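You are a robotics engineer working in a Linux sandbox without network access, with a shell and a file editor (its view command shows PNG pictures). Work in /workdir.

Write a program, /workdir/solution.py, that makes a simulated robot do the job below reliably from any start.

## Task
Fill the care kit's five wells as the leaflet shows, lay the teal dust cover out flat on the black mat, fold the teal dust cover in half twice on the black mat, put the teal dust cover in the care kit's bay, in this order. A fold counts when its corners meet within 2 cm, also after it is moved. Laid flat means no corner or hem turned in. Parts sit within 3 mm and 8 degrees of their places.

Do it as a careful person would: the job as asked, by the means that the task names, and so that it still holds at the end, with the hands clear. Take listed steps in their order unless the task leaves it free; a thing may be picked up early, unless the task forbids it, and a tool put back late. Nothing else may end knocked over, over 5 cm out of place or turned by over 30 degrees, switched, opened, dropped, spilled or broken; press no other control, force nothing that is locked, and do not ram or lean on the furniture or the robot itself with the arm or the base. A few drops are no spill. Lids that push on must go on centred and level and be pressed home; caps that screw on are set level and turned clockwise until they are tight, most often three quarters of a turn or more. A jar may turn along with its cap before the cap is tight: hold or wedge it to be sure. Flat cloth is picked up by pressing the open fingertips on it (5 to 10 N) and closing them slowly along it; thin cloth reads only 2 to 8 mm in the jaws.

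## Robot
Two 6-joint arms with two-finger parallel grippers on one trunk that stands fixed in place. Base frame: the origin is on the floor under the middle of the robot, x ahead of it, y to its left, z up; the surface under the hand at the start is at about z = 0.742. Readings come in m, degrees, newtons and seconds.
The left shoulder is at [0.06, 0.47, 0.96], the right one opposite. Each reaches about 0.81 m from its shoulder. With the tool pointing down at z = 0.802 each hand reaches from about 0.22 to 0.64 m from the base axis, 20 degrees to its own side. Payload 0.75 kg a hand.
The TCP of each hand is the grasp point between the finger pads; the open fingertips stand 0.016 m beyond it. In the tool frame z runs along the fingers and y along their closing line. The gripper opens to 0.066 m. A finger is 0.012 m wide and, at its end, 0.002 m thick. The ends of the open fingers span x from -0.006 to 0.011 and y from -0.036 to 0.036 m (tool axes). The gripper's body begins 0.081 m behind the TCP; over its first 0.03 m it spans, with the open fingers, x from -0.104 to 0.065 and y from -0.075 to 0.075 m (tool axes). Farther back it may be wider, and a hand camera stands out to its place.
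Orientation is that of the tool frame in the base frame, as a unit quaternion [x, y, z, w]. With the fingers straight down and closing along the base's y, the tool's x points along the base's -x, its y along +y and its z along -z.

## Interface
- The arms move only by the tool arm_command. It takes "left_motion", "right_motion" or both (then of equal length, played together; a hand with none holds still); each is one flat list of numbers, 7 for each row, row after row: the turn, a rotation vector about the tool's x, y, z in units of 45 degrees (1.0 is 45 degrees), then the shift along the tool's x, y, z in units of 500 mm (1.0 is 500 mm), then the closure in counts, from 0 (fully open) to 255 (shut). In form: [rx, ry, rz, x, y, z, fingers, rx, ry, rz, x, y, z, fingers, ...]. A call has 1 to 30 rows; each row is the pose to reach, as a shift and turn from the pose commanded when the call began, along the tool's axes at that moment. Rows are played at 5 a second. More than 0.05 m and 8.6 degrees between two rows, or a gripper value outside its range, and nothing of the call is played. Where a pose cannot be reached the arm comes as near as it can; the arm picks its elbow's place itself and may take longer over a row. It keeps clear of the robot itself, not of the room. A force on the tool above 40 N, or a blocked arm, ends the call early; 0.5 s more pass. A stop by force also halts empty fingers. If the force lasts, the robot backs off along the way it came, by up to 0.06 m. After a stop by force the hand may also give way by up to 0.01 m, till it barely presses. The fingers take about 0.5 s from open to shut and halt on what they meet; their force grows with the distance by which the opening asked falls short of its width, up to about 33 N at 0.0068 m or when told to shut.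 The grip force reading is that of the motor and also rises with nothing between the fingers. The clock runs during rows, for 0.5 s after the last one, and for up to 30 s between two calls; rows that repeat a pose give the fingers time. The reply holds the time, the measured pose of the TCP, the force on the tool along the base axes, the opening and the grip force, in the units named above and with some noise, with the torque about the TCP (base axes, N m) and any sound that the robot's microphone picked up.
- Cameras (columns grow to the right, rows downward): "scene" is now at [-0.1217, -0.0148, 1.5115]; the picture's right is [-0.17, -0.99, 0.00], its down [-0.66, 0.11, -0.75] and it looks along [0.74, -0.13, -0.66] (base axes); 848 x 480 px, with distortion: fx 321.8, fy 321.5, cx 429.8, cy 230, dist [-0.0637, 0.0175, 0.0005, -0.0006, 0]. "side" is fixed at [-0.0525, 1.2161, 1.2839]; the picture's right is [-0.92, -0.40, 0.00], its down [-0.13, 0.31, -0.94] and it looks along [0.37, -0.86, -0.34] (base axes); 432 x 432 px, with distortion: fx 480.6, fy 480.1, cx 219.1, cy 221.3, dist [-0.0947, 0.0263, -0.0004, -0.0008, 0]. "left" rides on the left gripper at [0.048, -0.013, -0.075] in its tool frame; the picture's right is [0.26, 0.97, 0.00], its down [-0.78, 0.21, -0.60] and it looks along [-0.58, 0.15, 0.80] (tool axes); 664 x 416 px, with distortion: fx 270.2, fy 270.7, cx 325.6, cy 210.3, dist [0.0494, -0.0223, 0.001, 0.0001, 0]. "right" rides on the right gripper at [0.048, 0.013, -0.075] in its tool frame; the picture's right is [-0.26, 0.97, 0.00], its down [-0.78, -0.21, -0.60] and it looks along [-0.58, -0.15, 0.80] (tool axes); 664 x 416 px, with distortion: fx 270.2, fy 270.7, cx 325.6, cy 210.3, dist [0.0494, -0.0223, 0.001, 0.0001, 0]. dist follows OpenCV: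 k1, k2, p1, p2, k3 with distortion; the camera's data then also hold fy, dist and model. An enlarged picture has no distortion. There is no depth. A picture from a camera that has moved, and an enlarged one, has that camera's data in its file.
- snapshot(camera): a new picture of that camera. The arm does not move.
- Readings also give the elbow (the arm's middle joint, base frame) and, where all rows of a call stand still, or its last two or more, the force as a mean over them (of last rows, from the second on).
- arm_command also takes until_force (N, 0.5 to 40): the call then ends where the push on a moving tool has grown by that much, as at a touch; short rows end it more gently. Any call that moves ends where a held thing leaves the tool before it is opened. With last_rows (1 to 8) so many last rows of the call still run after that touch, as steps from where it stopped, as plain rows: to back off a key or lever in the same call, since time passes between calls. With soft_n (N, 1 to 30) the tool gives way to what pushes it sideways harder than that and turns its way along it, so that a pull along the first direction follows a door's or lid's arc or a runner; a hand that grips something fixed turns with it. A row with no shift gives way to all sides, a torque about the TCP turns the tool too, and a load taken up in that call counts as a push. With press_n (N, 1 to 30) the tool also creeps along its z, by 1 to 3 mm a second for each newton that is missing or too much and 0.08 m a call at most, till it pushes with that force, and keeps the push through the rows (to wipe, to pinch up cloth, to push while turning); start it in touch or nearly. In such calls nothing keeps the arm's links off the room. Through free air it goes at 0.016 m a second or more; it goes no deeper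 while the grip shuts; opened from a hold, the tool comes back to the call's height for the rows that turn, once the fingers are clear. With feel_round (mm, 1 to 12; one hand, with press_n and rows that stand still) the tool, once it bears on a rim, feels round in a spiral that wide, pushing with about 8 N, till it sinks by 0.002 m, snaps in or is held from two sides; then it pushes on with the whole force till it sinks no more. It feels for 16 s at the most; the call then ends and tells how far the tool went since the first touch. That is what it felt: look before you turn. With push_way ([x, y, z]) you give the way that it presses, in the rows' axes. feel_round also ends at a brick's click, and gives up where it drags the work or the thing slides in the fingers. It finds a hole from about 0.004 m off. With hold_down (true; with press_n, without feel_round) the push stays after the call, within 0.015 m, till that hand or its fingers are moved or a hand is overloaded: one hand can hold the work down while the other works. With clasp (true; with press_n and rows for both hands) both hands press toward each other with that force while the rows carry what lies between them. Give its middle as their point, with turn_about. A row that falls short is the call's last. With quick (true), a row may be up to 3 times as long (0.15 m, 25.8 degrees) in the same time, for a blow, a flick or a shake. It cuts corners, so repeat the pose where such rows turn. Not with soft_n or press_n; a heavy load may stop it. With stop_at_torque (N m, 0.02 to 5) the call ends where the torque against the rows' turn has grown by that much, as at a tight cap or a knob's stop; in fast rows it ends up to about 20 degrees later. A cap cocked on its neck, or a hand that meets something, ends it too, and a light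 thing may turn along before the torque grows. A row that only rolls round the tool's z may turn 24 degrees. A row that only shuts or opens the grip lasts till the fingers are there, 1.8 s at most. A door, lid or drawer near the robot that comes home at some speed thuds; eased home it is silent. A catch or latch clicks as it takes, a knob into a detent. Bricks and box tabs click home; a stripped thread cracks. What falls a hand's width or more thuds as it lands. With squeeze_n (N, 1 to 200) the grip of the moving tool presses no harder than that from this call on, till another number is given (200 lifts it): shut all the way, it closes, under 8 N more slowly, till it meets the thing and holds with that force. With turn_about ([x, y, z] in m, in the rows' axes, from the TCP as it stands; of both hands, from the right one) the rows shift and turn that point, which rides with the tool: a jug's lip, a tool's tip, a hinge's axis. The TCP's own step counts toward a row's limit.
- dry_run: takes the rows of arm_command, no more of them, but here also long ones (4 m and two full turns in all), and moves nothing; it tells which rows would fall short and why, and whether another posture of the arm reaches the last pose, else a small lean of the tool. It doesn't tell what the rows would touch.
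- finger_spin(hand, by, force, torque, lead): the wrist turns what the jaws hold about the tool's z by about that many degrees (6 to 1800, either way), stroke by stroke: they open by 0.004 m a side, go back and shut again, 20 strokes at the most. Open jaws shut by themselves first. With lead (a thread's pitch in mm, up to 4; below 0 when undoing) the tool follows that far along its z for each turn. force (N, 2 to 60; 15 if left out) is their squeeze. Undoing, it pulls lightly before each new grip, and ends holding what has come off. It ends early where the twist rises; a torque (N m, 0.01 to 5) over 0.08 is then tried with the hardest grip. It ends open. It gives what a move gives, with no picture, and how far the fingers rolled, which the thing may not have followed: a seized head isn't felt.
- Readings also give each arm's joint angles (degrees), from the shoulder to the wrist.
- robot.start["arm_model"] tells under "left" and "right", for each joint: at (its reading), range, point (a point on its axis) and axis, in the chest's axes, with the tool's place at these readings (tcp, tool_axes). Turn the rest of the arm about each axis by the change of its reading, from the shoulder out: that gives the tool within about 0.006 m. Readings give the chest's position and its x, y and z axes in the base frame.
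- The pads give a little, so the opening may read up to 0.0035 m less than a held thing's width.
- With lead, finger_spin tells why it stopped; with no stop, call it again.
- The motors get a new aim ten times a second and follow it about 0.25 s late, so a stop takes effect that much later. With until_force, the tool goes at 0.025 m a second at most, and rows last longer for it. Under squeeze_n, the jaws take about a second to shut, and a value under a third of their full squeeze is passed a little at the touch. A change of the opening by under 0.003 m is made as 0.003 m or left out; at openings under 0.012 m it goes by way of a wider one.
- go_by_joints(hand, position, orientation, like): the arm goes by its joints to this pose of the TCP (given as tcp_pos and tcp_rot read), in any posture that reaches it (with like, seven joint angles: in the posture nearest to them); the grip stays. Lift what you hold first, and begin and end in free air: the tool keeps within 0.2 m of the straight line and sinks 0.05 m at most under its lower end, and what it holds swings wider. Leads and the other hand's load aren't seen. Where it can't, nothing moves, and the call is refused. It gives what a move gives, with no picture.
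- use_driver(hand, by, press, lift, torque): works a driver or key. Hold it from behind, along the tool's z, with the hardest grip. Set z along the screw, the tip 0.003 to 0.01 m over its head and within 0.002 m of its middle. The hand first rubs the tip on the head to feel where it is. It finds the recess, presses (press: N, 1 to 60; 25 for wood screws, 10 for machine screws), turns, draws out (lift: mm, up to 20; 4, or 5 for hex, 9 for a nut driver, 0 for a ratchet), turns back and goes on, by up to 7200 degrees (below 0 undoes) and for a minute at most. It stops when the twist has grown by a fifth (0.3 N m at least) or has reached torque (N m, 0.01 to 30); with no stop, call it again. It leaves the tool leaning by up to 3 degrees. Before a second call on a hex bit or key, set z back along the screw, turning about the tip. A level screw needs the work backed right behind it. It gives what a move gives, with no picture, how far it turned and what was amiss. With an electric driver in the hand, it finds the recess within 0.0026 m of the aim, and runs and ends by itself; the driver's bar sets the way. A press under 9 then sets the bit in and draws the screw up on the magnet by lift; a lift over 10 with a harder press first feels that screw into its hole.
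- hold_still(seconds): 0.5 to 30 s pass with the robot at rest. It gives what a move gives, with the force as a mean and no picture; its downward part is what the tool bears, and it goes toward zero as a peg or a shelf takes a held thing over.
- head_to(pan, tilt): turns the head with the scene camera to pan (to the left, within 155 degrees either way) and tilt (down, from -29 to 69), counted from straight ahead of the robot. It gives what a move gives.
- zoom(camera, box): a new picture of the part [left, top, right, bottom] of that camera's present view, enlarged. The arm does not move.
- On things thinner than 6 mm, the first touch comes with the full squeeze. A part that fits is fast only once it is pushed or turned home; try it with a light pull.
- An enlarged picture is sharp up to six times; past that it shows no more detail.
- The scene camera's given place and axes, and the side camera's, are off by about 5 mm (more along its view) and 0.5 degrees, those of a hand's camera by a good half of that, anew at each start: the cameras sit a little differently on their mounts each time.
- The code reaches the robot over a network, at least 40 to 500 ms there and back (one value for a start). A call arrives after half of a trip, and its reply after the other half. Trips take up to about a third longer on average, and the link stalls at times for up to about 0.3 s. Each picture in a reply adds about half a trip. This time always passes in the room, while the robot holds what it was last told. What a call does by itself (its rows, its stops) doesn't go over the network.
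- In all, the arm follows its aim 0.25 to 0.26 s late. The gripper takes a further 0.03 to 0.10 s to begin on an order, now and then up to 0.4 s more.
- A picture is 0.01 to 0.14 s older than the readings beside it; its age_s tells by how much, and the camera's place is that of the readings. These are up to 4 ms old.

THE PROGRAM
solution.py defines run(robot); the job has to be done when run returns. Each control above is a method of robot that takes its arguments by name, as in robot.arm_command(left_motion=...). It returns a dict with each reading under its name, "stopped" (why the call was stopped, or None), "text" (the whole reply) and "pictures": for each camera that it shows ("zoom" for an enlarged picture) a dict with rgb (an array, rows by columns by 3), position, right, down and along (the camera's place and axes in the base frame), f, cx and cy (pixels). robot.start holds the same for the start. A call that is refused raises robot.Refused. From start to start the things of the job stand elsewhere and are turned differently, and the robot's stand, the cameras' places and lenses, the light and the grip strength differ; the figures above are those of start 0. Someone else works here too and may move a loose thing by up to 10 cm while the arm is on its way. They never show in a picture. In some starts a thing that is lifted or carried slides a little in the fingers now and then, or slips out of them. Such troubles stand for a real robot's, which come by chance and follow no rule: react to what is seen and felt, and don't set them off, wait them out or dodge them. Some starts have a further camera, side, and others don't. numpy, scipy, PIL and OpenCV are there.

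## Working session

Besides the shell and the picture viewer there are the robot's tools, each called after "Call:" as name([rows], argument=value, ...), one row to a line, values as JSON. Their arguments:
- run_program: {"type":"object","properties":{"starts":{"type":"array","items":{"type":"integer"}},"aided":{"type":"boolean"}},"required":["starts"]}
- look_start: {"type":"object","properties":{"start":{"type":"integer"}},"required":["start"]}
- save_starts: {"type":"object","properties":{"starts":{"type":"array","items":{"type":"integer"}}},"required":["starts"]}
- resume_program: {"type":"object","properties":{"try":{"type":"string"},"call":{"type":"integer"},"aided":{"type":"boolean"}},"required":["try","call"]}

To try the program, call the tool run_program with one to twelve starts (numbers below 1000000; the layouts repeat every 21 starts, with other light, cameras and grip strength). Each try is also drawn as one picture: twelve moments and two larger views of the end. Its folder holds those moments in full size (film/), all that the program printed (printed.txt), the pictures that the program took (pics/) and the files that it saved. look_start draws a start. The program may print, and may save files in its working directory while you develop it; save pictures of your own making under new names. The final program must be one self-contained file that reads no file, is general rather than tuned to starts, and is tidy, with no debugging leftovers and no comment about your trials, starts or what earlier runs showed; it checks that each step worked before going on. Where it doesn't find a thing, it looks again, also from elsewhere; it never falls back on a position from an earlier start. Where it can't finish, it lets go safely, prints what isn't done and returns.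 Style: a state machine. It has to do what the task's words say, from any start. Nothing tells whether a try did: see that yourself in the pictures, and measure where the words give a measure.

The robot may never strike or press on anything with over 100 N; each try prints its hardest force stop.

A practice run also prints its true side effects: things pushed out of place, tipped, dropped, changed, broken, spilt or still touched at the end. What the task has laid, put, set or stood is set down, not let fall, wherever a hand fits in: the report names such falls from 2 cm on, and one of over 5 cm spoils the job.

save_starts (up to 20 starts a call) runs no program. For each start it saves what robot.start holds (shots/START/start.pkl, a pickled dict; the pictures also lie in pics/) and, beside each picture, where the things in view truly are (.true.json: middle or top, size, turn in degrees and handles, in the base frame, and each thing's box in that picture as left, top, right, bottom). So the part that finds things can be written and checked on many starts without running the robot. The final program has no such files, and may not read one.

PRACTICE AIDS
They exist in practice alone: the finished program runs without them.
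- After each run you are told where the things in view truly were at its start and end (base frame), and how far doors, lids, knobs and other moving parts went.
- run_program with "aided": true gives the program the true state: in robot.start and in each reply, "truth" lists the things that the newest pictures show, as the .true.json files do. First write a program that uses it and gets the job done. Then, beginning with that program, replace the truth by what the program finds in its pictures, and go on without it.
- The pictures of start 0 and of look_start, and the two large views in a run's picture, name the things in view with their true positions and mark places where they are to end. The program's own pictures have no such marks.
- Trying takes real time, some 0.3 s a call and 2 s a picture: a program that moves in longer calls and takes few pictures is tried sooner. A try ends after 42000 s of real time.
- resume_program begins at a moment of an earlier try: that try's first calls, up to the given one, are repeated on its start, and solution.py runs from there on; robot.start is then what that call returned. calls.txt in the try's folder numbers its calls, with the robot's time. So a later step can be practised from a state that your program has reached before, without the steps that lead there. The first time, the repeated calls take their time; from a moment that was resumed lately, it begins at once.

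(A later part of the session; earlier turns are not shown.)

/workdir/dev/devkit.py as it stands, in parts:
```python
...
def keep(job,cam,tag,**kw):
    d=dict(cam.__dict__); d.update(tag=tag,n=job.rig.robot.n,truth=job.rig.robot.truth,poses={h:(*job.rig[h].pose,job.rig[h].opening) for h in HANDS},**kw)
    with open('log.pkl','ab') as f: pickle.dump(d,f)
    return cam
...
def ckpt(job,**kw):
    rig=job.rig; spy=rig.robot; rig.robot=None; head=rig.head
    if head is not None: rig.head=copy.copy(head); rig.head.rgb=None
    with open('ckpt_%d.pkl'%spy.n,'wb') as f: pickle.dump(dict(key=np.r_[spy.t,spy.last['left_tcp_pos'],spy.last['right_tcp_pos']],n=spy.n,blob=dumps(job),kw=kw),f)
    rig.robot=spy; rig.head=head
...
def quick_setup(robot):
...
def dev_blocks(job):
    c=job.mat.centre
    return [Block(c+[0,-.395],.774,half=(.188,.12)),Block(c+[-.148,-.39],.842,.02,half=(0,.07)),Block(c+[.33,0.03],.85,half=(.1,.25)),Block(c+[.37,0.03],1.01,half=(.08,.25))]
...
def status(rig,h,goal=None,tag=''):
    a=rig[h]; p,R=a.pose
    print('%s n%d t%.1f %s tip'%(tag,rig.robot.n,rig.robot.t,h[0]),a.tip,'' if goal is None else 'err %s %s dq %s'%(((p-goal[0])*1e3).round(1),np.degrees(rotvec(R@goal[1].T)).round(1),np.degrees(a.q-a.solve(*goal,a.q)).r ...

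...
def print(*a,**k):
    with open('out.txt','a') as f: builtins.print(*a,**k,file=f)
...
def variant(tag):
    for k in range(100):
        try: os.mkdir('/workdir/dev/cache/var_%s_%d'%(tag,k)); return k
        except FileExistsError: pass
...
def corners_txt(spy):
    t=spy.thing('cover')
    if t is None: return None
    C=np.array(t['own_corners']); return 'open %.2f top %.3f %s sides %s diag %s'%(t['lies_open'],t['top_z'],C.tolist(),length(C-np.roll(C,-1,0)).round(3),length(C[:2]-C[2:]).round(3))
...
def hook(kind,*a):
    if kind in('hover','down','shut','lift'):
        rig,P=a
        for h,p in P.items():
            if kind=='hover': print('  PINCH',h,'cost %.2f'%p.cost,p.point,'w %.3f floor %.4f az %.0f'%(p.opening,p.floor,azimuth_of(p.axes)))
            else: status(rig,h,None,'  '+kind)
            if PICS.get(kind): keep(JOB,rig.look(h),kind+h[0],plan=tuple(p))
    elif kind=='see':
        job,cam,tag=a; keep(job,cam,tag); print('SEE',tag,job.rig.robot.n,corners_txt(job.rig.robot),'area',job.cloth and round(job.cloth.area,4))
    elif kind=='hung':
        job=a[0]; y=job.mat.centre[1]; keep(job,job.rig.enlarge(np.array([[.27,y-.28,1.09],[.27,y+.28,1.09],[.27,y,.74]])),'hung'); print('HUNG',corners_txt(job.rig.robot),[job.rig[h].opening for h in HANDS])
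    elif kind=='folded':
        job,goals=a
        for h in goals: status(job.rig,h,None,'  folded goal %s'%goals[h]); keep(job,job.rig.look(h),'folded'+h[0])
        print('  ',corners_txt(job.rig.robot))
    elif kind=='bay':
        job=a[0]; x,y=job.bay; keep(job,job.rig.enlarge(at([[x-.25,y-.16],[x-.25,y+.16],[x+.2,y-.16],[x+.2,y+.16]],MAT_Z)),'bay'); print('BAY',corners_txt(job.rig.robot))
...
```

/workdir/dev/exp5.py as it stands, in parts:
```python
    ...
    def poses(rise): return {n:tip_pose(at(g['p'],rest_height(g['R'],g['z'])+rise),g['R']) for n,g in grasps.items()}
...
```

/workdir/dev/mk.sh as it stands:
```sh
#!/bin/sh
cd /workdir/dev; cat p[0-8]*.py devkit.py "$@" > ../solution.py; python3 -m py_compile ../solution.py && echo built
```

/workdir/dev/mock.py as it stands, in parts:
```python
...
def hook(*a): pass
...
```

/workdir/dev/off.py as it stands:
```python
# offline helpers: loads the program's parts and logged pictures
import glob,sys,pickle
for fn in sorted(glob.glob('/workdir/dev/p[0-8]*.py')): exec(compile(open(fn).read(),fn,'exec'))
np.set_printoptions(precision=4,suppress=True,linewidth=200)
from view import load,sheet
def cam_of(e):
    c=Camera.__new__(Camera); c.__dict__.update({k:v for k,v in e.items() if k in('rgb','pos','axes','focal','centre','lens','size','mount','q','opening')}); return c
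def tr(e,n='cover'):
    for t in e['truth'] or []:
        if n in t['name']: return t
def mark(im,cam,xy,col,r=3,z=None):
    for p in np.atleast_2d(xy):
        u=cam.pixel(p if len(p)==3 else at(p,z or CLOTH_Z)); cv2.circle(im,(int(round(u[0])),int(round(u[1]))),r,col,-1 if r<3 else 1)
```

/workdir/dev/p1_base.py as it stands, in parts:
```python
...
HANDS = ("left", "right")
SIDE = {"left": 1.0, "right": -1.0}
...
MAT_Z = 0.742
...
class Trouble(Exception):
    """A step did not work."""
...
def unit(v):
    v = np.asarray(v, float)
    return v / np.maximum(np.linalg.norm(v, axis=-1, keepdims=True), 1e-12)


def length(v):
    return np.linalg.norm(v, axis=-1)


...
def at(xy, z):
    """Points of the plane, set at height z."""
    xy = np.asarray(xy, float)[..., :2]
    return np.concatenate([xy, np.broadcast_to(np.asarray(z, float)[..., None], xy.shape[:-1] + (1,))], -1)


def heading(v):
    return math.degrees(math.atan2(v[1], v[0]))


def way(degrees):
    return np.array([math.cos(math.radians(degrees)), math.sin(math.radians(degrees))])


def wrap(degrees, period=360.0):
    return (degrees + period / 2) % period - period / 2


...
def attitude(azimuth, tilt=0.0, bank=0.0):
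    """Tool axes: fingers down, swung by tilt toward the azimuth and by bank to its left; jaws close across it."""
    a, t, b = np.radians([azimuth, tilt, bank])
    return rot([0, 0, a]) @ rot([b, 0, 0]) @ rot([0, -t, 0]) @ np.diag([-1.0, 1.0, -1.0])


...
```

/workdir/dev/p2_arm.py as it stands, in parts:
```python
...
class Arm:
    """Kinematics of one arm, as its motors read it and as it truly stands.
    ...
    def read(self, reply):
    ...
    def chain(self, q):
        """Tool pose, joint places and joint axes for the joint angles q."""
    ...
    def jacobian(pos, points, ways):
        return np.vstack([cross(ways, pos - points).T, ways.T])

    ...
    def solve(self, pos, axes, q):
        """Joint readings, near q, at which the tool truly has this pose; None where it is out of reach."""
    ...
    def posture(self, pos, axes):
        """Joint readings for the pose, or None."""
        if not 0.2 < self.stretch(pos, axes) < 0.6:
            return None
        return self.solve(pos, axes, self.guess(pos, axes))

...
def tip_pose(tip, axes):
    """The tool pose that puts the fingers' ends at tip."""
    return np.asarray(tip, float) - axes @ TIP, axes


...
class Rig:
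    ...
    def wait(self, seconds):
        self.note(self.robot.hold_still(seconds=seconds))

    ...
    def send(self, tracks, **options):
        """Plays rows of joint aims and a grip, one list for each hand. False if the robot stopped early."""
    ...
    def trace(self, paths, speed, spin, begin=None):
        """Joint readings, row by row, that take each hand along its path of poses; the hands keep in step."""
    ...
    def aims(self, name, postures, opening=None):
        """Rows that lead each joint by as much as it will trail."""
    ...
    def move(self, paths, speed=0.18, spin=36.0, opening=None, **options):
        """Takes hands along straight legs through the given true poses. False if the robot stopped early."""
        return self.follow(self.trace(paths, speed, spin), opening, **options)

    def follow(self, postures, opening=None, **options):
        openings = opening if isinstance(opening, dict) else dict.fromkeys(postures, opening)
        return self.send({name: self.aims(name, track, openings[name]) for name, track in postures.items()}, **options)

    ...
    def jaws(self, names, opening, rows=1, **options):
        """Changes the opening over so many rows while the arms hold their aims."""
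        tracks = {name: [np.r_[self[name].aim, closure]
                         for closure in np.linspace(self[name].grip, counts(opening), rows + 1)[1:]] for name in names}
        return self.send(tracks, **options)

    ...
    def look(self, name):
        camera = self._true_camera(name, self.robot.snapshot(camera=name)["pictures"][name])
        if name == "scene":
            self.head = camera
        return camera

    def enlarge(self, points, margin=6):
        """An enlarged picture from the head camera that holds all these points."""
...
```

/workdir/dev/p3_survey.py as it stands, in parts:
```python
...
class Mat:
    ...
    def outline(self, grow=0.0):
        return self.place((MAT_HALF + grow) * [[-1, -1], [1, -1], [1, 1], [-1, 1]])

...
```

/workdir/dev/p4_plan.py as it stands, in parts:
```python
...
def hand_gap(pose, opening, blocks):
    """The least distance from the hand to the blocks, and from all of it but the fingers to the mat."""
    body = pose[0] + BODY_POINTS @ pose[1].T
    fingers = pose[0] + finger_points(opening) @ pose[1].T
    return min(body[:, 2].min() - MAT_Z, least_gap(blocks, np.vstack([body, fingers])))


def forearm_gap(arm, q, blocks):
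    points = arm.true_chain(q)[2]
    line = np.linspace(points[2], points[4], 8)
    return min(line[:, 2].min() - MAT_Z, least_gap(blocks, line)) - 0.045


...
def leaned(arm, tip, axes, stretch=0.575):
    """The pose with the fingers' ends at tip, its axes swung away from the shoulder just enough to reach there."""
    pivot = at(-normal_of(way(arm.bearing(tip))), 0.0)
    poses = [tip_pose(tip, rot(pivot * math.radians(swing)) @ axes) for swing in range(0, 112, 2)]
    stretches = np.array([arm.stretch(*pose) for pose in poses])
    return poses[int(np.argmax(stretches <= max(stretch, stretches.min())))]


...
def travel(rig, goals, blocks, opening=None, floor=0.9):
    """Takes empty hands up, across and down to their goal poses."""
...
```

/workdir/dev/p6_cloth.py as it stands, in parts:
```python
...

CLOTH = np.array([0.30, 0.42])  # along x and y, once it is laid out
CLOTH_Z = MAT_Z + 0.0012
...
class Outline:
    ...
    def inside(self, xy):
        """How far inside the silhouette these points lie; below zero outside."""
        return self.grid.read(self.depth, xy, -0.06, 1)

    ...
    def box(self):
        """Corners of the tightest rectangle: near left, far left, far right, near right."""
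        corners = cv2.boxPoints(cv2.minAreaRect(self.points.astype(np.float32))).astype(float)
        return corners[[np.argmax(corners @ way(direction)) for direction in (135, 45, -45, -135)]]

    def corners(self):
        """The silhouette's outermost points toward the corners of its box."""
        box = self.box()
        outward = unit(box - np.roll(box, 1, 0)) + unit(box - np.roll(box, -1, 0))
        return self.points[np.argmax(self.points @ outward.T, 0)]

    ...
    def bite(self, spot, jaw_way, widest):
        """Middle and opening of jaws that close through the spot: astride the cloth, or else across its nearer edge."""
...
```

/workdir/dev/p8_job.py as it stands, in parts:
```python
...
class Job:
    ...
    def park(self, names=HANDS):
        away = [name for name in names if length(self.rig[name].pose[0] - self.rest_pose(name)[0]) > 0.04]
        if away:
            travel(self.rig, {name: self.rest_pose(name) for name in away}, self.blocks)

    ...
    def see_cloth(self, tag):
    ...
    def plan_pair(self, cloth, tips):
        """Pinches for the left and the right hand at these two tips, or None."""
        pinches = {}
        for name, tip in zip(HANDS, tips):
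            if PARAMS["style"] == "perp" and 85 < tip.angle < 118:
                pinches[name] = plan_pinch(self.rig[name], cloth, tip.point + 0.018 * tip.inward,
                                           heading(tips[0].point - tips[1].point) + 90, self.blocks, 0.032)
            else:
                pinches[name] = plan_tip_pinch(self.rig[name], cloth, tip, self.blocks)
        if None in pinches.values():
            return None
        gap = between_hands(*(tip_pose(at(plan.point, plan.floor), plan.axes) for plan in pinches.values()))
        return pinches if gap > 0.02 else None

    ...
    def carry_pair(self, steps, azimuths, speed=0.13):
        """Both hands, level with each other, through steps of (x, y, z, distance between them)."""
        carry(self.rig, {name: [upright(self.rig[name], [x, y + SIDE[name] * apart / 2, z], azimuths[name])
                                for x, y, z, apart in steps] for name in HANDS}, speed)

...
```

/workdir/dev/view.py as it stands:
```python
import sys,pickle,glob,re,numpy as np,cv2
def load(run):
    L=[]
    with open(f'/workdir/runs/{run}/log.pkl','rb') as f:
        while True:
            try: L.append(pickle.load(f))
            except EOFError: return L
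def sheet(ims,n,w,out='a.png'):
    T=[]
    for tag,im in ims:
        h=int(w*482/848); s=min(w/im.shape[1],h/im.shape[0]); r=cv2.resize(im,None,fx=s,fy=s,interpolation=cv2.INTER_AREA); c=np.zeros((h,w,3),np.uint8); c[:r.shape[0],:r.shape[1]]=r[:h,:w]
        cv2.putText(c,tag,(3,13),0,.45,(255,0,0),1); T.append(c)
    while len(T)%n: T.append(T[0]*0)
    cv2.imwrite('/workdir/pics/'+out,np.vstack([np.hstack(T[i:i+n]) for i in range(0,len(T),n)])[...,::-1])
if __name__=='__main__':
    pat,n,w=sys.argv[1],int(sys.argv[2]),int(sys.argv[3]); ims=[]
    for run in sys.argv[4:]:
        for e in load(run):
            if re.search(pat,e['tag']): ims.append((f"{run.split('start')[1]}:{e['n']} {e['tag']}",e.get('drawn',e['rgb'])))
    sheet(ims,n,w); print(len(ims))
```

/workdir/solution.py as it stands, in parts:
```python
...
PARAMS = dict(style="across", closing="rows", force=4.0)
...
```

```bash
cd /workdir/dev; mkdir -p old; cp p7_pinch.py old/p7_v1.py; cp p8_job.py old/p8_v1.py
cat > p7_pinch.py <<'E'

# ---------------------------------------------------------------- handling the cloth

STIFFNESS = np.array([340.0, 340.0, 340.0, 100.0, 100.0, 100.0])  # N m a radian, for each joint
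PRESS = 4.0
LAYER = 0.002


class Slip(Trouble):
    """What a hand held has left it."""


class Pinch:
    """Where and how a hand pinches cloth.

    layers counts the cloth under the finger on the tool's -y and +y side; still is the side (-1 or 1) whose
    finger stays put while the other sweeps, or 0 if both move.
    """

    def __init__(self, point, azimuth, tilt, opening, layers, still=0, cost=0.0):
        self.point, self.azimuth, self.tilt, self.opening = np.array(point[:2], float), azimuth, tilt, opening
        self.layers, self.still, self.cost = layers, still, cost
        self.base = MAT_Z

    def pose(self, rise=0.0, opening=None):
        """The tool's pose once the jaws have closed to this opening."""
        opening = max(self.opening if opening is None else opening, 2 * LAYER * max(self.layers))
        low, high = (max(LAYER * count - 0.001, 0.0006) for count in self.layers)
        bank = float(np.clip((high - low) / opening, -0.12, 0.12))
        centre = self.point + self.still * way(self.azimuth + 90) * (self.opening - opening) / 2
        level = (low + high) / 2 + self.still * (high - low - bank * opening) / 2
        level += 0.005 * abs(math.sin(math.radians(self.tilt)))
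        return tip_pose(at(centre, self.base + level + rise), attitude(self.azimuth, self.tilt, math.degrees(bank)))


def azimuth_of(axes):
    return heading(axes[:, 1]) - 90


def upright(arm, tip, azimuth):
    """The pose with the fingers' ends at tip, as upright as the reach and as near the azimuth as the wrist allows."""
    bearing = arm.bearing(tip)
    return leaned(arm, np.asarray(tip, float), attitude(bearing + np.clip(wrap(azimuth - bearing), -120, 120)))


def pinch_options(arm, point, jaw_way, opening, layers, still, blocks, cost=0.0):
    """The ways, best first, in which the arm can pinch with jaws that close along jaw_way."""
    options = []
    for flip in (1, -1):
        azimuth = jaw_way - 90 * flip
        swing = wrap(azimuth - arm.bearing(point))
        for tilt in (-40, -34, -28, -20, -10, 0, 10, 20, 28, 34, 40) if abs(swing) < 125 else ():
            plan = Pinch(point, azimuth, tilt, opening, layers[::flip], still * flip)
            stretch = [arm.stretch(*plan.pose(0.0, width)) for width in (opening, 0.0)]
            plan.cost = cost + (tilt / 25) ** 2 + (swing / 80) ** 2 + max(0, max(stretch) - 0.57) * 80
            if min(stretch) > 0.24 and max(stretch) < 0.59:
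                options.append(plan)
    for plan in sorted(options, key=lambda plan: plan.cost):
        if hand_gap(plan.pose(), opening, blocks) > 0.005:
            q = arm.posture(*plan.pose())
            if q is not None and abs(q[5]) < 2.6 and abs(q[4]) > 0.3 and forearm_gap(arm, q, blocks) > 0.01:
                yield plan


def plan_pinch(arm, outline, spot, jaw_way, blocks, weight=1.0):
    """The best way for this arm to pinch the cloth at the spot, with jaws closing about along jaw_way; or None."""
    plans = []
    for off in sorted(range(-60, 61, 10), key=abs):
        cost = weight * (off / 20) ** 2
        if all(cost < plan.cost for plan in plans):
            point, opening = outline.bite(spot, jaw_way + off, 0.056)
            layers = (outline.inside(point + np.outer([-1, 1], way(jaw_way + off)) * opening / 2) > 0).astype(int)
            plans += itertools.islice(pinch_options(arm, point, jaw_way + off, opening, layers, layers[1] - layers[0],
                                                    blocks, cost), 1)
    return min(plans, key=lambda plan: plan.cost, default=None)


def plan_tip_pinch(arm, outline, tip, blocks):
    """A pinch astride a pointed tip, or across the edge of a blunt one."""
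    pointed = tip.angle < 118
    spot = tip.point + tip.inward * (0.022 if tip.angle < 85 else 0.016)
    return plan_pinch(arm, outline, spot, heading(tip.inward) + 90 * pointed, blocks, weight=1.0 if pointed else 0.3)


def holds(arm):
    return arm.grip > 250 and arm.opening > 0.0003


def pressed(rig, postures, openings, forces):
    """Rows that follow the postures while the jaws change and the fingertips press down with these forces."""
    tracks = {}
    for name, track in postures.items():
        tracks[name] = rig.aims(name, track, openings.get(name))
        for row, q, force in zip(tracks[name], track[1:], np.linspace(*forces, len(track))[1:]):
            pos, _, points, ways = rig[name].chain(q)
            row[:6] -= force * Arm.jacobian(pos, points, ways)[2] / STIFFNESS
    return tracks


def touch_down(rig, poses, force):
    """Lowers the fingertips to these poses and presses; returns the postures at which they touch."""
    descent = rig.trace({name: [pose] for name, pose in poses.items()}, 0.035, 36)
    tracks = pressed(rig, descent, {}, (0.0, 0.0))
    for name, track in tracks.items():
        pos, _, points, ways = rig[name].chain(descent[name][-1])
        track.append(track[-1] - np.r_[force * Arm.jacobian(pos, points, ways)[2] / STIFFNESS, 0])
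    rig.send(tracks)
    return {name: track[-1] for name, track in descent.items()}


def pinch(rig, plans, blocks):
    """Presses the open fingertips down, closes them slowly and lifts a little; returns the hands that hold cloth."""
    travel(rig, {name: plan.pose(0.035) for name, plan in plans.items()}, blocks,
           {name: plan.opening for name, plan in plans.items()})
    hook("hover", rig, plans)
    postures = {name: [q] for name, q in touch_down(rig, {name: plan.pose() for name, plan in plans.items()}, PRESS).items()}
    hook("down", rig, plans)
    for share in np.linspace(1, 0, 17)[1:]:
        for name, plan in plans.items():
            q = rig[name].solve(*plan.pose(0.0, share * plan.opening), postures[name][-1])
            postures[name].append(postures[name][-1] if q is None else q)
    tracks = pressed(rig, postures, dict.fromkeys(plans, 0.0), (PRESS, 0.5 * PRESS))
    while tracks and not rig.send(tracks):
        done = max(int(min(np.interp(-rig[name].opening, [-plan.opening, 0], [0, 16]) for name, plan in plans.items())),
                   20 - len(next(iter(tracks.values()))))
        tracks = {name: track[done - 16:] for name, track in tracks.items()} if done < 16 else None
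    hook("shut", rig, plans)
    rig.jaws(plans, 0.0)
    for _ in range(3):
        if rig.move({name: [plan.pose(0.035, 0.0)] for name, plan in plans.items()}, speed=0.05, opening=0.0):
            break
    hook("lift", rig, plans)
    return [name for name in plans if holds(rig[name])]


def carry(rig, paths, speed=0.13):
    """Moves hands that hold something, and goes on after a stop as long as they still hold it."""
    postures = rig.trace(paths, speed, 36)
    for _ in range(4):
        arrived = rig.follow(postures)
        if not all(holds(rig[name]) for name in paths):
            raise Slip("the load slipped out of the fingers")
        if arrived:
            return
        done = int(np.argmin(sum(length(np.array(track) - rig[name].q) for name, track in postures.items())))
        postures = {name: [rig[name].q] + track[min(done + 1, len(track) - 1):] for name, track in postures.items()}
    raise Trouble(f"the hand keeps being stopped: {rig.stopped}")


def let_go(rig, aways, opening=0.03):
    """Opens the jaws, each toward the given direction while its other finger stays put, and lifts them clear."""
    starts = {}
    for name, away in aways.items():
        axes = rig[name].pose[1]
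        shift = axes[:, 1] * float(np.clip(3 * (at(away, 0.0) @ axes[:, 1]), -1, 1)) * opening / 2
        starts[name] = rig[name].tip + at(shift, max(shift[2], 0.0) + 0.001), axes
    rig.move({name: [leaned(rig[name], tip, axes, 0.595)] for name, (tip, axes) in starts.items()}, 0.02, opening=opening)
    rig.move({name: [leaned(rig[name], tip + at(aways[name] * out, up), axes, 0.59) for out, up in ((0.004, 0.025), (0.01, 0.06))]
              for name, (tip, axes) in starts.items()}, speed=0.08, opening=opening)
E
python3 - <<'E'
import re
s=open('devkit.py').read()
s=s.replace("""print('  PINCH',h,'cost %.2f'%p.cost,p.point,'w %.3f floor %.4f az %.0f'%(p.opening,p.floor,azimuth_of(p.axes)))""","""print('  PINCH',h,'cost %.2f'%p.cost,p.point,'w %.3f az %.0f tilt %.0f'%(p.opening,p.azimuth,p.tilt),p.layers,p.still)""")
s=s.replace("else: status(rig,h,None,'  '+kind)","else: status(rig,h,None,'  '+kind+' off %s'%((rig[h].pose[0]-p.pose(.035*(kind=='lift'),None if kind=='down' else 0)[0])*1e3).round(1))")
s=s.replace(",plan=tuple(p))",")")
open('devkit.py','w').write(s)
s=open('p8_job.py').read()
s=s.replace("""            if PARAMS["style"] == "perp" and 85 < tip.angle < 118:
                pinches[name] = plan_pinch(self.rig[name], cloth, tip.point + 0.018 * tip.inward,
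                                           heading(tips[0].point - tips[1].point) + 90, self.blocks, 0.032)
            else:
                pinches[name] =""","""            pinches[name] =""")
s=s.replace("tip_pose(at(plan.point, plan.floor), plan.axes) for plan","plan.pose() for plan")
open('p8_job.py','w').write(s)
s=open('p6_cloth.py').read()
s=s.replace("CLOTH = np.array([0.30, 0.42])","CLOTH = np.array([0.316, 0.44])")
open('p6_cloth.py','w').write(s)
E
cat > exp7.py <<'E'
def first(g): return next(iter(g),None)
def shot(job,tag,pts): keep(job,job.rig.enlarge(np.array(pts)),tag); print(tag,corners_txt(job.rig.robot))
def crease1(job,mode):
    rig=job.rig; cloth=job.see_cloth('flat'); nl,fl,fr,nr=cloth.corners(); box=cloth.box()
    across=unit(box[1]-box[0]); along=unit(box[0]-box[3]); plans={}
    for name,near,far in (('left',nl,fl),('right',nr,fr)):
        mid=near+unit(far-near)*CLOTH[0]/2
        out=SIDE[name]*along; st=np.arange(-.04,.04,.001); edge=mid+out*st[cloth.inside(mid+st[:,None]*out)>0].max()
        if mode[0]=='top': plans[name]=first(pinch_options(rig[name],edge-out*.014,heading(across),.06,(1,1),mode[1],job.blocks))
        else: plans[name]=first(pinch_options(rig[name],edge-out*(mode[1]/2-.007),heading(out),mode[1],(1,0),-1,job.blocks))
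    held=pinch(rig,plans,job.blocks); print('held',held)
    if len(held)<2: return False
    apart=length(plans['left'].pose(0,0)[0]-plans['right'].pose(0,0)[0])-.002
    mid=(rig['left'].tip+rig['right'].tip)/2; y=job.mat.centre[1]
    turn=90-heading(along); az={n:plans[n].azimuth+turn for n in HANDS}
    top=.158 if mode[0]=='edge' else .135
    job.carry_pair([(mid[0]-.02,mid[1],MAT_Z+.1,apart),(.36,y,MAT_Z+top+.04,apart)],az,.1)
    rig.wait(.7); shot(job,'hung',[[.36,y-.26,.95],[.36,y+.26,.95],[.36,y,.74]])
    job.carry_pair([(.365,y,MAT_Z+top+.005,apart),(.365+top*.85,y,MAT_Z+.035,apart),(.365+top,y,MAT_Z+.014,apart),(.372+top,y,MAT_Z+.009,apart)],az,.08)
    print('laid',corners_txt(rig.robot))
    let_go(rig,{n:way(0 if mode[0]=='top' else 90*SIDE[n]) for n in HANDS},.05)
    job.park(); job.see_cloth('fold1'); return True
def crease2(job,still):
    rig=job.rig; cloth=job.cloth; box=cloth.box(); along=unit(box[0]-box[3]); c=job.mat.centre
    name='right' if c[1]<0 else 'left'; arm=rig[name]
    plan=first(pinch_options(arm,box.mean(0),heading(along),.064,(2,2),still,job.blocks))
    held=pinch(rig,{name:plan},job.blocks); print('held',held)
    if not held: return False
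    d=np.array([0,-SIDE[name]]); p=np.array([.42,c[1]])-d*.09; top=.19; az=plan.azimuth+90-heading(along)
    carry(rig,{name:[upright(arm,at(arm.tip,MAT_Z+.15),plan.azimuth),upright(arm,at(p,MAT_Z+top+.05),az)]},.1)
    rig.wait(.7); shot(job,'hung2',[[.36,c[1]-.26,1.0],[.36,c[1]+.26,1.0],[.36,c[1],.74]])
    carry(rig,{name:[upright(arm,at(p+d*s,MAT_Z+z),az) for s,z in ((.005,top+.005),(top*.87,.04),(top,.018),(top+.008,.013))]},.08)
    let_go(rig,{name:d},.05); job.park(); job.see_cloth('fold2'); return True
def run(robot):
    global JOB
    t0=time.time(); spy,job,rig=quick_setup(robot); JOB=job; job.blocks=dev_blocks(job); job.bay=job.mat.centre+[.035,-.395]; rig.look('scene')
    V=variant('e7'); print('variant',V)
    try:
        if crease1(job,[('top',0),('edge',.045),('top',1)][V%3]):
            ckpt(job,state='fold_twice'); print('== CKPT',spy.n)
            crease2(job,[0,0,1][V%3]); ckpt(job,state='stow'); print('== CKPT',spy.n)
    except Exception:
        import traceback; print(traceback.format_exc())
    print(time.time()-t0)
E
./mk.sh exp7.py; cat mock.py; cat ../runs/012_start3/calls.txt | sed -n '78,86p'
```

```text
built
# kinematic stand-in for the robot, to catch errors and reach problems offline
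from off import *
import traceback
def hook(*a): pass
import off; off.hook=hook
class Mock:
    class Refused(Exception): pass
    def __init__(s,n):
        s.start=pickle.load(open(f'/workdir/shots/{n}/start.pkl','rb')); s.A={h:Arm(h,s.start) for h in HANDS}; s.t=0; s.n=0
        s.q={h:s.A[h].q.copy() for h in HANDS}; s.aim={h:s.q[h].copy() for h in HANDS}; s.w={h:.066 for h in HANDS}; s.held=.002; s.trace=[]
        for a in s.A.values(): a.fit=np.zeros(20)
    def reply(s):
        r=dict(stopped=None,t=s.t); s.n+=1
        for h in HANDS:
            r[h+'_joint angles']=np.insert(np.degrees(s.q[h]),2,0); r[h+'_tcp_pos']=s.A[h].chain(s.q[h])[0]; r[h+'_width']=s.w[h]; r[h+'_wrist_force']=[0,0,0]; r[h+'_gripper_force']=0
        return r
    def step(s,h,aim):
        s.aim[h]=aim; sag,trail=s.A[h].play(aim); s.q[h]=np.clip(s.q[h],aim+sag-trail,aim+sag+trail)
    def ik(s,h,pos,R,q):
        a=s.A[h]; q=q.copy()
        for _ in range(30):
            p,ax,pts,ways=a.chain(q); e=np.r_[pos-p,rotvec(R@ax.T)]
            if abs(e).max()<1e-7: return q
            q+=np.linalg.solve(a.jacobian(p,pts,ways).T@a.jacobian(p,pts,ways)+1e-9*np.eye(6),a.jacobian(p,pts,ways).T@e)
        raise RuntimeError('ik')
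    def arm_command(s,left_motion=None,right_motion=None,**k):
        M={h:np.reshape(m,(-1,7)) for h,m in(('left',left_motion),('right',right_motion)) if m is not None}
        base={h:s.A[h].chain(s.aim[h])[:2] for h in M}; n=len(next(iter(M.values()))); assert n<=30 and all(len(m)==n for m in M.values())
        for i in range(n):
            for h,m in M.items():
                p,R=base[h]; P=p+R@m[i,3:6]*.5; Q=R@rot(np.radians(m[i,:3]*45)); p0,R0=s.A[h].chain(s.aim[h])[:2]
                assert length(P-p0)<=.05 and np.degrees(length(rotvec(R0.T@Q)))<=8.6 and 0<=m[i,6]<=255
                s.step(h,s.ik(h,P,Q,s.aim[h])); s.w[h]=max(.066*(1-m[i,6]/255),s.held)
            s.trace.append({h:s.q[h].copy() for h in HANDS})
        s.t+=.2*n+.8; return s.reply()
    def go_by_joints(s,hand,position,orientation,like):
        s.step(hand,np.radians(np.array(like)[JOINTS])); s.t+=2; return s.reply()
    def hold_still(s,seconds): s.t+=seconds; return s.reply()
def top_camera(poly,c):
    f=900; cam=Camera(dict(rgb=np.zeros((482,848,3),np.uint8),position=[.48,c,1.75],right=[0,-1,0],down=[-1,0,0],along=[0,0,-1],f=f,cx=424,cy=241))
    im=np.full((482,848,3),70,np.uint8); cv2.fillPoly(im,[np.round(cam.pixel(at(poly,CLOTH_Z))).astype(np.int32)],(60,170,170)); cam.rgb=im; return cam
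def rect(x0,x1,y0,y1): return np.array([[x0,y0],[x1,y0],[x1,y1],[x0,y1]])
def make(n,c):
    m=Mock(n); job=Job(m); rig=job.rig
    for h in HANDS: rig[h].fit=np.zeros(20); rig.jump(h,rig[h].posture(*job.rest_pose(h)))
    job.mat=Mat([.48,c],0); cc=job.mat.centre; job.bay=cc+[.035,-.395]
    job.blocks=[Block(cc+[0,-.395],.774,half=(.188,.12)),Block(cc+[-.148,-.39],.842,.02,half=(0,.07)),Block(cc+[.33,0.03],.85,half=(.1,.25)),Block(cc+[.37,0.03],1.01,half=(.08,.25))]
    return m,job
if __name__=='__main__':
  for style in ('across','perp'):
   off.PARAMS.update(style=style,closing='rows' if style=='across' else 'shift')
   for c in (.12,.07,-.08,-.18):
    m,job=make(0,c); y=c-.015*np.sign(c)+.005; S={}
    def see(tag):
        if tag=='inspect': S['k']=S.get('k',0)+1
        k=S['k']
        if tag=='inspect' and k==1: P=np.array([[.35,c+.03],[.35,c-.03],[.5,c-.07],[.6,c],[.45,c+.04]])
        elif tag=='inspect' and k==2: P=np.array([[.58,c+.26],[.35,c+.1],[.4,c+.02],[.35,c-.08],[.58,c-.22]]); P=np.array([[.58,c+.26],[.35,c-.085],[.58,c-.22]]) if style=='across' else np.array([[.58,c+.26],[.35,c+.125],[.58,c-.22]])
        elif tag=='inspect': P=rect(.305,.605,y-.21,y+.21)
        elif tag[:4]=='tail':
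            d=job.direction; S['t']=S.get('t',0)+1
            if tag=='tail': S['tail']=job.rig[job.holder].tip[:2]-d*(.33 if S['t']==1 else .44)
            t=S['tail']; P=np.array([t,t+d*.1+normal_of(d)*.07,t+d*.25,t+d*.1-normal_of(d)*.07])
        elif tag=='fold1': P=rect(.305,.455,y-.21,y+.21)
        else: P=rect(.305,.455,*sorted([y,y-.21*np.sign(c)]))
        job.cloth=find_cloth(top_camera(P,c)); return job.cloth
    job.see_cloth=see; state='inspect'; seq=[]
    try:
        while state:
            k0=len(m.trace); s0=state; state=getattr(job,state)()
            g=min([hand_gap(m.A[h].chain(r[h])[:2],.03,job.blocks[1:]) for r in m.trace[k0::3] for h in HANDS]+[1]); b=min([between_hands(*[m.A[h].chain(r[h])[:2] for h in HANDS]) for r in m.trace[k0::3]]+[1])
            seq.append('%s(%.0f g%.0f b%.0f)'%(s0,m.t,g*1e3,b*1e3))
    except Exception: traceback.print_exc(limit=-4)
    print(style,c,*seq)
78 164.2 s arm_command
79 165.8 s arm_command
80 169.8 s arm_command
81 173.6 s arm_command
82 173.8 s zoom
83 179.7 s arm_command
84 181.5 s arm_command
85 181.6 s snapshot
86 181.9 s snapshot
```

Call:
resume_program(try="012_start3", call=82, aided=true)

```text
start 3: the program ran to its end; ended at 254 s after 39 calls; force stops 0; side effects: none; picture: runs/013_start3/film.png
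truly, at the start (base frame, m): small grease tub middle [0.44, 0.466, 0.764], turned 74.0 degrees; oil dropper bottle middle [0.327, 0.223, 0.789], turned 61.0 degrees; spare tap tube middle [0.359, 0.294, 0.784], turned -77.0 degrees; push grease gun middle [0.532, 0.251, 0.789], turned 36.0 degrees; fuse vial middle [0.407, 0.275, 0.768], turned -98.0 degrees; teal dust cover middle [0.46, -0.152, 0.767], its own corners [[0.502, -0.112, 0.743], [0.579, -0.156, 0.743], [0.43, -0.1, 0.767], [0.304, -0.143, 0.743]], 20% lying open; black mat top [0.48, -0.08, 0.742], turned -90.0 degrees; care kit's bay top [0.515, -0.475, 0.744], turned -90.0 degrees
truly, at the end (base frame, m): small grease tub middle [0.44, 0.466, 0.764], turned 74.0 degrees; oil dropper bottle middle [0.327, 0.223, 0.789], turned 61.0 degrees; spare tap tube middle [0.359, 0.294, 0.784], turned -77.0 degrees; push grease gun middle [0.532, 0.251, 0.789], turned 36.0 degrees; fuse vial middle [0.407, 0.275, 0.768], turned -98.0 degrees; teal dust cover middle [0.424, -0.098, 0.755], its own corners [[0.449, -0.053, 0.743], [0.359, -0.142, 0.743], [0.363, -0.162, 0.759], [0.398, -0.238, 0.747]], 24% lying open; black mat top [0.48, -0.08, 0.742], turned -90.0 degrees; care kit's bay top [0.515, -0.475, 0.744], turned -90.0 degrees; care kit case middle [0.482, -0.475, 0.757], turned -90.0 degrees
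```

Call:
resume_program(try="012_start3", call=82, aided=true)

```text
start 3: the program ran to its end; ended at 245 s after 34 calls; force stops 0; side effects: none; picture: runs/014_start3/film.png
truly, at the start (base frame, m): small grease tub middle [0.44, 0.466, 0.764], turned 74.0 degrees; oil dropper bottle middle [0.327, 0.223, 0.789], turned 61.0 degrees; spare tap tube middle [0.359, 0.294, 0.784], turned -77.0 degrees; push grease gun middle [0.532, 0.251, 0.789], turned 36.0 degrees; fuse vial middle [0.407, 0.275, 0.768], turned -98.0 degrees; teal dust cover middle [0.46, -0.152, 0.767], its own corners [[0.502, -0.112, 0.743], [0.579, -0.156, 0.743], [0.43, -0.1, 0.767], [0.304, -0.143, 0.743]], 20% lying open; black mat top [0.48, -0.08, 0.742], turned -90.0 degrees; care kit's bay top [0.515, -0.475, 0.744], turned -90.0 degrees
truly, at the end (base frame, m): small grease tub middle [0.44, 0.466, 0.764], turned 74.0 degrees; oil dropper bottle middle [0.327, 0.223, 0.789], turned 61.0 degrees; spare tap tube middle [0.359, 0.294, 0.784], turned -77.0 degrees; push grease gun middle [0.532, 0.251, 0.789], turned 36.0 degrees; fuse vial middle [0.407, 0.275, 0.768], turned -98.0 degrees; teal dust cover middle [0.431, -0.08, 0.759], its own corners [[0.446, -0.108, 0.743], [0.375, -0.122, 0.743], [0.373, -0.138, 0.743], [0.472, -0.212, 0.743]], 23% lying open; black mat top [0.48, -0.08, 0.742], turned -90.0 degrees; care kit's bay top [0.515, -0.475, 0.744], turned -90.0 degrees; care kit case middle [0.482, -0.475, 0.757], turned -90.0 degrees
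```

```bash
cd /workdir/runs; for r in $(ls -d 01[34]*); do echo "=== $r"; cut -c1-220 $r/out.txt; done; cd ..; python3 dev/view.py '.' 5 390 $(cd runs; ls -d 01[34]*)
```

```text
=== 013_start3
resumed from (np.float64(0.0027000000000002044), '/workdir/runs/012_start3/ckpt_82.pkl')
variant 0
SEE flat 84 open 0.97 top 0.758 [[0.596, 0.156, 0.743], [0.296, 0.138, 0.754], [0.334, -0.293, 0.748], [0.636, -0.273, 0.758]] sides [0.301 0.433 0.303 0.431] diag [0.52  0.533] area 0.1341
  PINCH left cost 0.32 [0.4602 0.1339] w 0.060 az -85 tilt 0 (1, 1) 0
  PINCH right cost 0.76 [ 0.491  -0.2673] w 0.060 az 95 tilt 0 (1, 1) 0
  down off [-0.2  0.3 -1.4] n86 t183.1 l tip [0.46   0.1342 0.7416]  F [-1.   1.6  8.2] w 0.0598 bank -0.03 tilt 0.07
  down off [0.3 0.7 0.1] n87 t183.1 r tip [ 0.4913 -0.2666  0.7431]  F [ 3.1  1.  10.9] w 0.0603 bank 0.00 tilt -0.09
   [stopped] 89 stopped in row 5 (right hand): the held thing left the tool; the commanded pose is now the measured one
  shut off [-0.4 -0.6 -1. ] n90 t192.8 l tip [0.4598 0.1333 0.742 ]  F [ 10.5 -11.1   1.3] w 0.0025 bank 0.14 tilt -0.10
  shut off [-0.   0.9  0.4] n90 t192.8 r tip [ 0.491  -0.2664  0.7434]  F [3.7 2.  3.1] w 0.0025 bank -0.08 tilt -0.13
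  lift off [-1.6  0.2 -3.5] n92 t195.0 l tip [0.4585 0.1341 0.7746]  F [-1.6  1.5 -8.3] w 0.0023 bank -0.23 tilt 0.20
  lift off [-1.2 -0.  -3.7] n93 t195.0 r tip [ 0.4897 -0.2674  0.7743]  F [-3.  -1.2 -9.5] w 0.0025 bank 0.43 tilt 0.15
held ['left', 'right']
hung open 0.12 top 0.929 [[0.362, 0.144, 0.792], [0.351, 0.139, 0.774], [0.347, -0.294, 0.773], [0.377, -0.288, 0.781]] sides [0.022 0.433 0.032 0.432] diag [0.439 0.428]
laid open 0.49 top 0.768 [[0.395, 0.145, 0.743], [0.366, 0.141, 0.745], [0.365, -0.29, 0.766], [0.382, -0.285, 0.743]] sides [0.029 0.432 0.029 0.43 ] diag [0.437 0.426]
SEE fold1 106 open 0.50 top 0.766 [[0.394, 0.144, 0.743], [0.365, 0.141, 0.743], [0.365, -0.29, 0.766], [0.382, -0.285, 0.743]] sides [0.029 0.432 0.029 0.429] diag [0.436 0.426] area 0.0707
== CKPT 106
  PINCH right cost 0.34 [ 0.4384 -0.0778] w 0.064 az -1 tilt 0 (2, 2) 0
  down off [ 0.1 -1.2 -1.1] n108 t223.3 r tip [ 0.4385 -0.0791  0.7439]  F [-15.8 -16.7   8.4] w 0.0616 bank 0.02 tilt 0.07
  shut off [ 0.9 -0.9 -0.3] n110 t232.2 r tip [ 0.4393 -0.0787  0.7447]  F [-2.8 -4.2 -0.3] w 0.0023 bank 0.04 tilt 0.08
  lift off [-0.6 -0.3 -0.9] n112 t234.5 r tip [ 0.4378 -0.0781  0.7791]  F [-1.3 -3.4 -8.6] w 0.0023 bank -0.26 tilt -0.03
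held ['right']
hung2 open 0.15 top 0.992 [[0.449, -0.053, 0.743], [0.355, -0.138, 0.76], [0.382, -0.199, 0.784], [0.395, -0.257, 0.743]] sides [0.128 0.071 0.072 0.211] diag [0.166 0.127]
SEE fold2 121 open 0.24 top 0.789 [[0.449, -0.053, 0.743], [0.359, -0.142, 0.743], [0.363, -0.162, 0.759], [0.398, -0.238, 0.747]] sides [0.127 0.026 0.085 0.192] diag [0.14  0.104] area 0.0337
== CKPT 121
582.5467052459717
=== 014_start3
resumed from (np.float64(0.0027000000000002044), '/workdir/runs/012_start3/ckpt_82.pkl')
variant 1
SEE flat 84 open 0.97 top 0.758 [[0.596, 0.156, 0.743], [0.296, 0.138, 0.754], [0.334, -0.293, 0.748], [0.636, -0.273, 0.758]] sides [0.301 0.433 0.303 0.431] diag [0.52  0.533] area 0.1341
  PINCH left cost 0.32 [0.4603 0.1324] w 0.045 az 5 tilt 0 (1, 0) -1
  PINCH right cost 0.07 [ 0.4909 -0.2658] w 0.045 az 5 tilt 0 (0, 1) 1
  down off [-0.8  0.4 -1.6] n86 t182.2 l tip [0.4595 0.1328 0.7412]  F [-2.2  2.8  5.7] w 0.0451 bank -0.48 tilt -0.01
  down off [ 0.5 -0.2 -0.2] n87 t182.2 r tip [ 0.4914 -0.2659  0.7426]  F [11.4  4.7 11.1] w 0.0439 bank 0.52 tilt -0.19
  shut off [ 0.1  1.4 -1.6] n89 t186.6 l tip [0.4621 0.1135 0.7412]  F [ 11.5 -10.6   1. ] w 0.0023 bank -5.49 tilt 0.08
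  shut off [ 0.9 -1.1  0.2] n89 t186.6 r tip [ 0.49   -0.2465  0.743 ]  F [ 1.9  0.3 -0.1] w 0.0023 bank 5.62 tilt 0.05
  lift off [-0.  -0.6  0.9] n91 t188.9 l tip [0.4619 0.1114 0.7787]  F [ 0.5 -0.3 -8.9] w 0.0023 bank -5.85 tilt 0.08
  lift off [ 0.3 -0.8 -0.8] n92 t188.9 r tip [ 0.4895 -0.2462  0.777 ]  F [-0.7  0.1 -9. ] w 0.0023 bank 5.64 tilt 0.20
held ['left', 'right']
hung open 0.34 top 0.956 [[0.395, 0.128, 0.841], [0.345, 0.122, 0.814], [0.324, -0.298, 0.826], [0.39, -0.282, 0.832]] sides [0.057 0.421 0.068 0.41 ] diag [0.432 0.407]
laid open 0.50 top 0.778 [[0.485, 0.129, 0.743], [0.383, 0.108, 0.743], [0.377, -0.297, 0.747], [0.442, -0.287, 0.743]] sides [0.104 0.405 0.066 0.418] diag [0.439 0.399]
SEE fold1 101 open 0.49 top 0.776 [[0.485, 0.13, 0.743], [0.384, 0.109, 0.743], [0.378, -0.297, 0.748], [0.442, -0.287, 0.743]] sides [0.103 0.406 0.065 0.419] diag [0.44 0.4 ] area 0.0692
== CKPT 101
  PINCH right cost 0.33 [ 0.4592 -0.0865] w 0.064 az -2 tilt 0 (2, 2) 0
  down off [ 0.3  0.1 -0.2] n103 t213.7 r tip [ 0.4595 -0.0864  0.7448]  F [1.  0.9 9.3] w 0.063 bank 0.09 tilt -0.10
  shut off [-0.2 -0.2  0.9] n105 t222.8 r tip [ 0.459  -0.0867  0.7459]  F [-8.2 -8.5 -0.7] w 0.0083 bank -0.06 tilt 0.05
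  lift off [ 0.3  0.2 -0.7] n107 t225.1 r tip [ 0.4595 -0.0863  0.7793]  F [-2.6 -3.1 -7.7] w 0.0083 bank -0.10 tilt 0.09
held ['right']
hung2 open 0.12 top 0.997 [[0.441, -0.111, 0.743], [0.37, -0.124, 0.764], [0.37, -0.17, 0.774], [0.477, -0.221, 0.743]] sides [0.075 0.047 0.123 0.116] diag [0.097 0.146]
SEE fold2 116 open 0.23 top 0.786 [[0.446, -0.108, 0.743], [0.375, -0.122, 0.743], [0.373, -0.138, 0.743], [0.472, -0.212, 0.743]] sides [0.072 0.016 0.124 0.107] diag [0.079 0.132] area 0.0329
== CKPT 116
629.8580882549286
22
```

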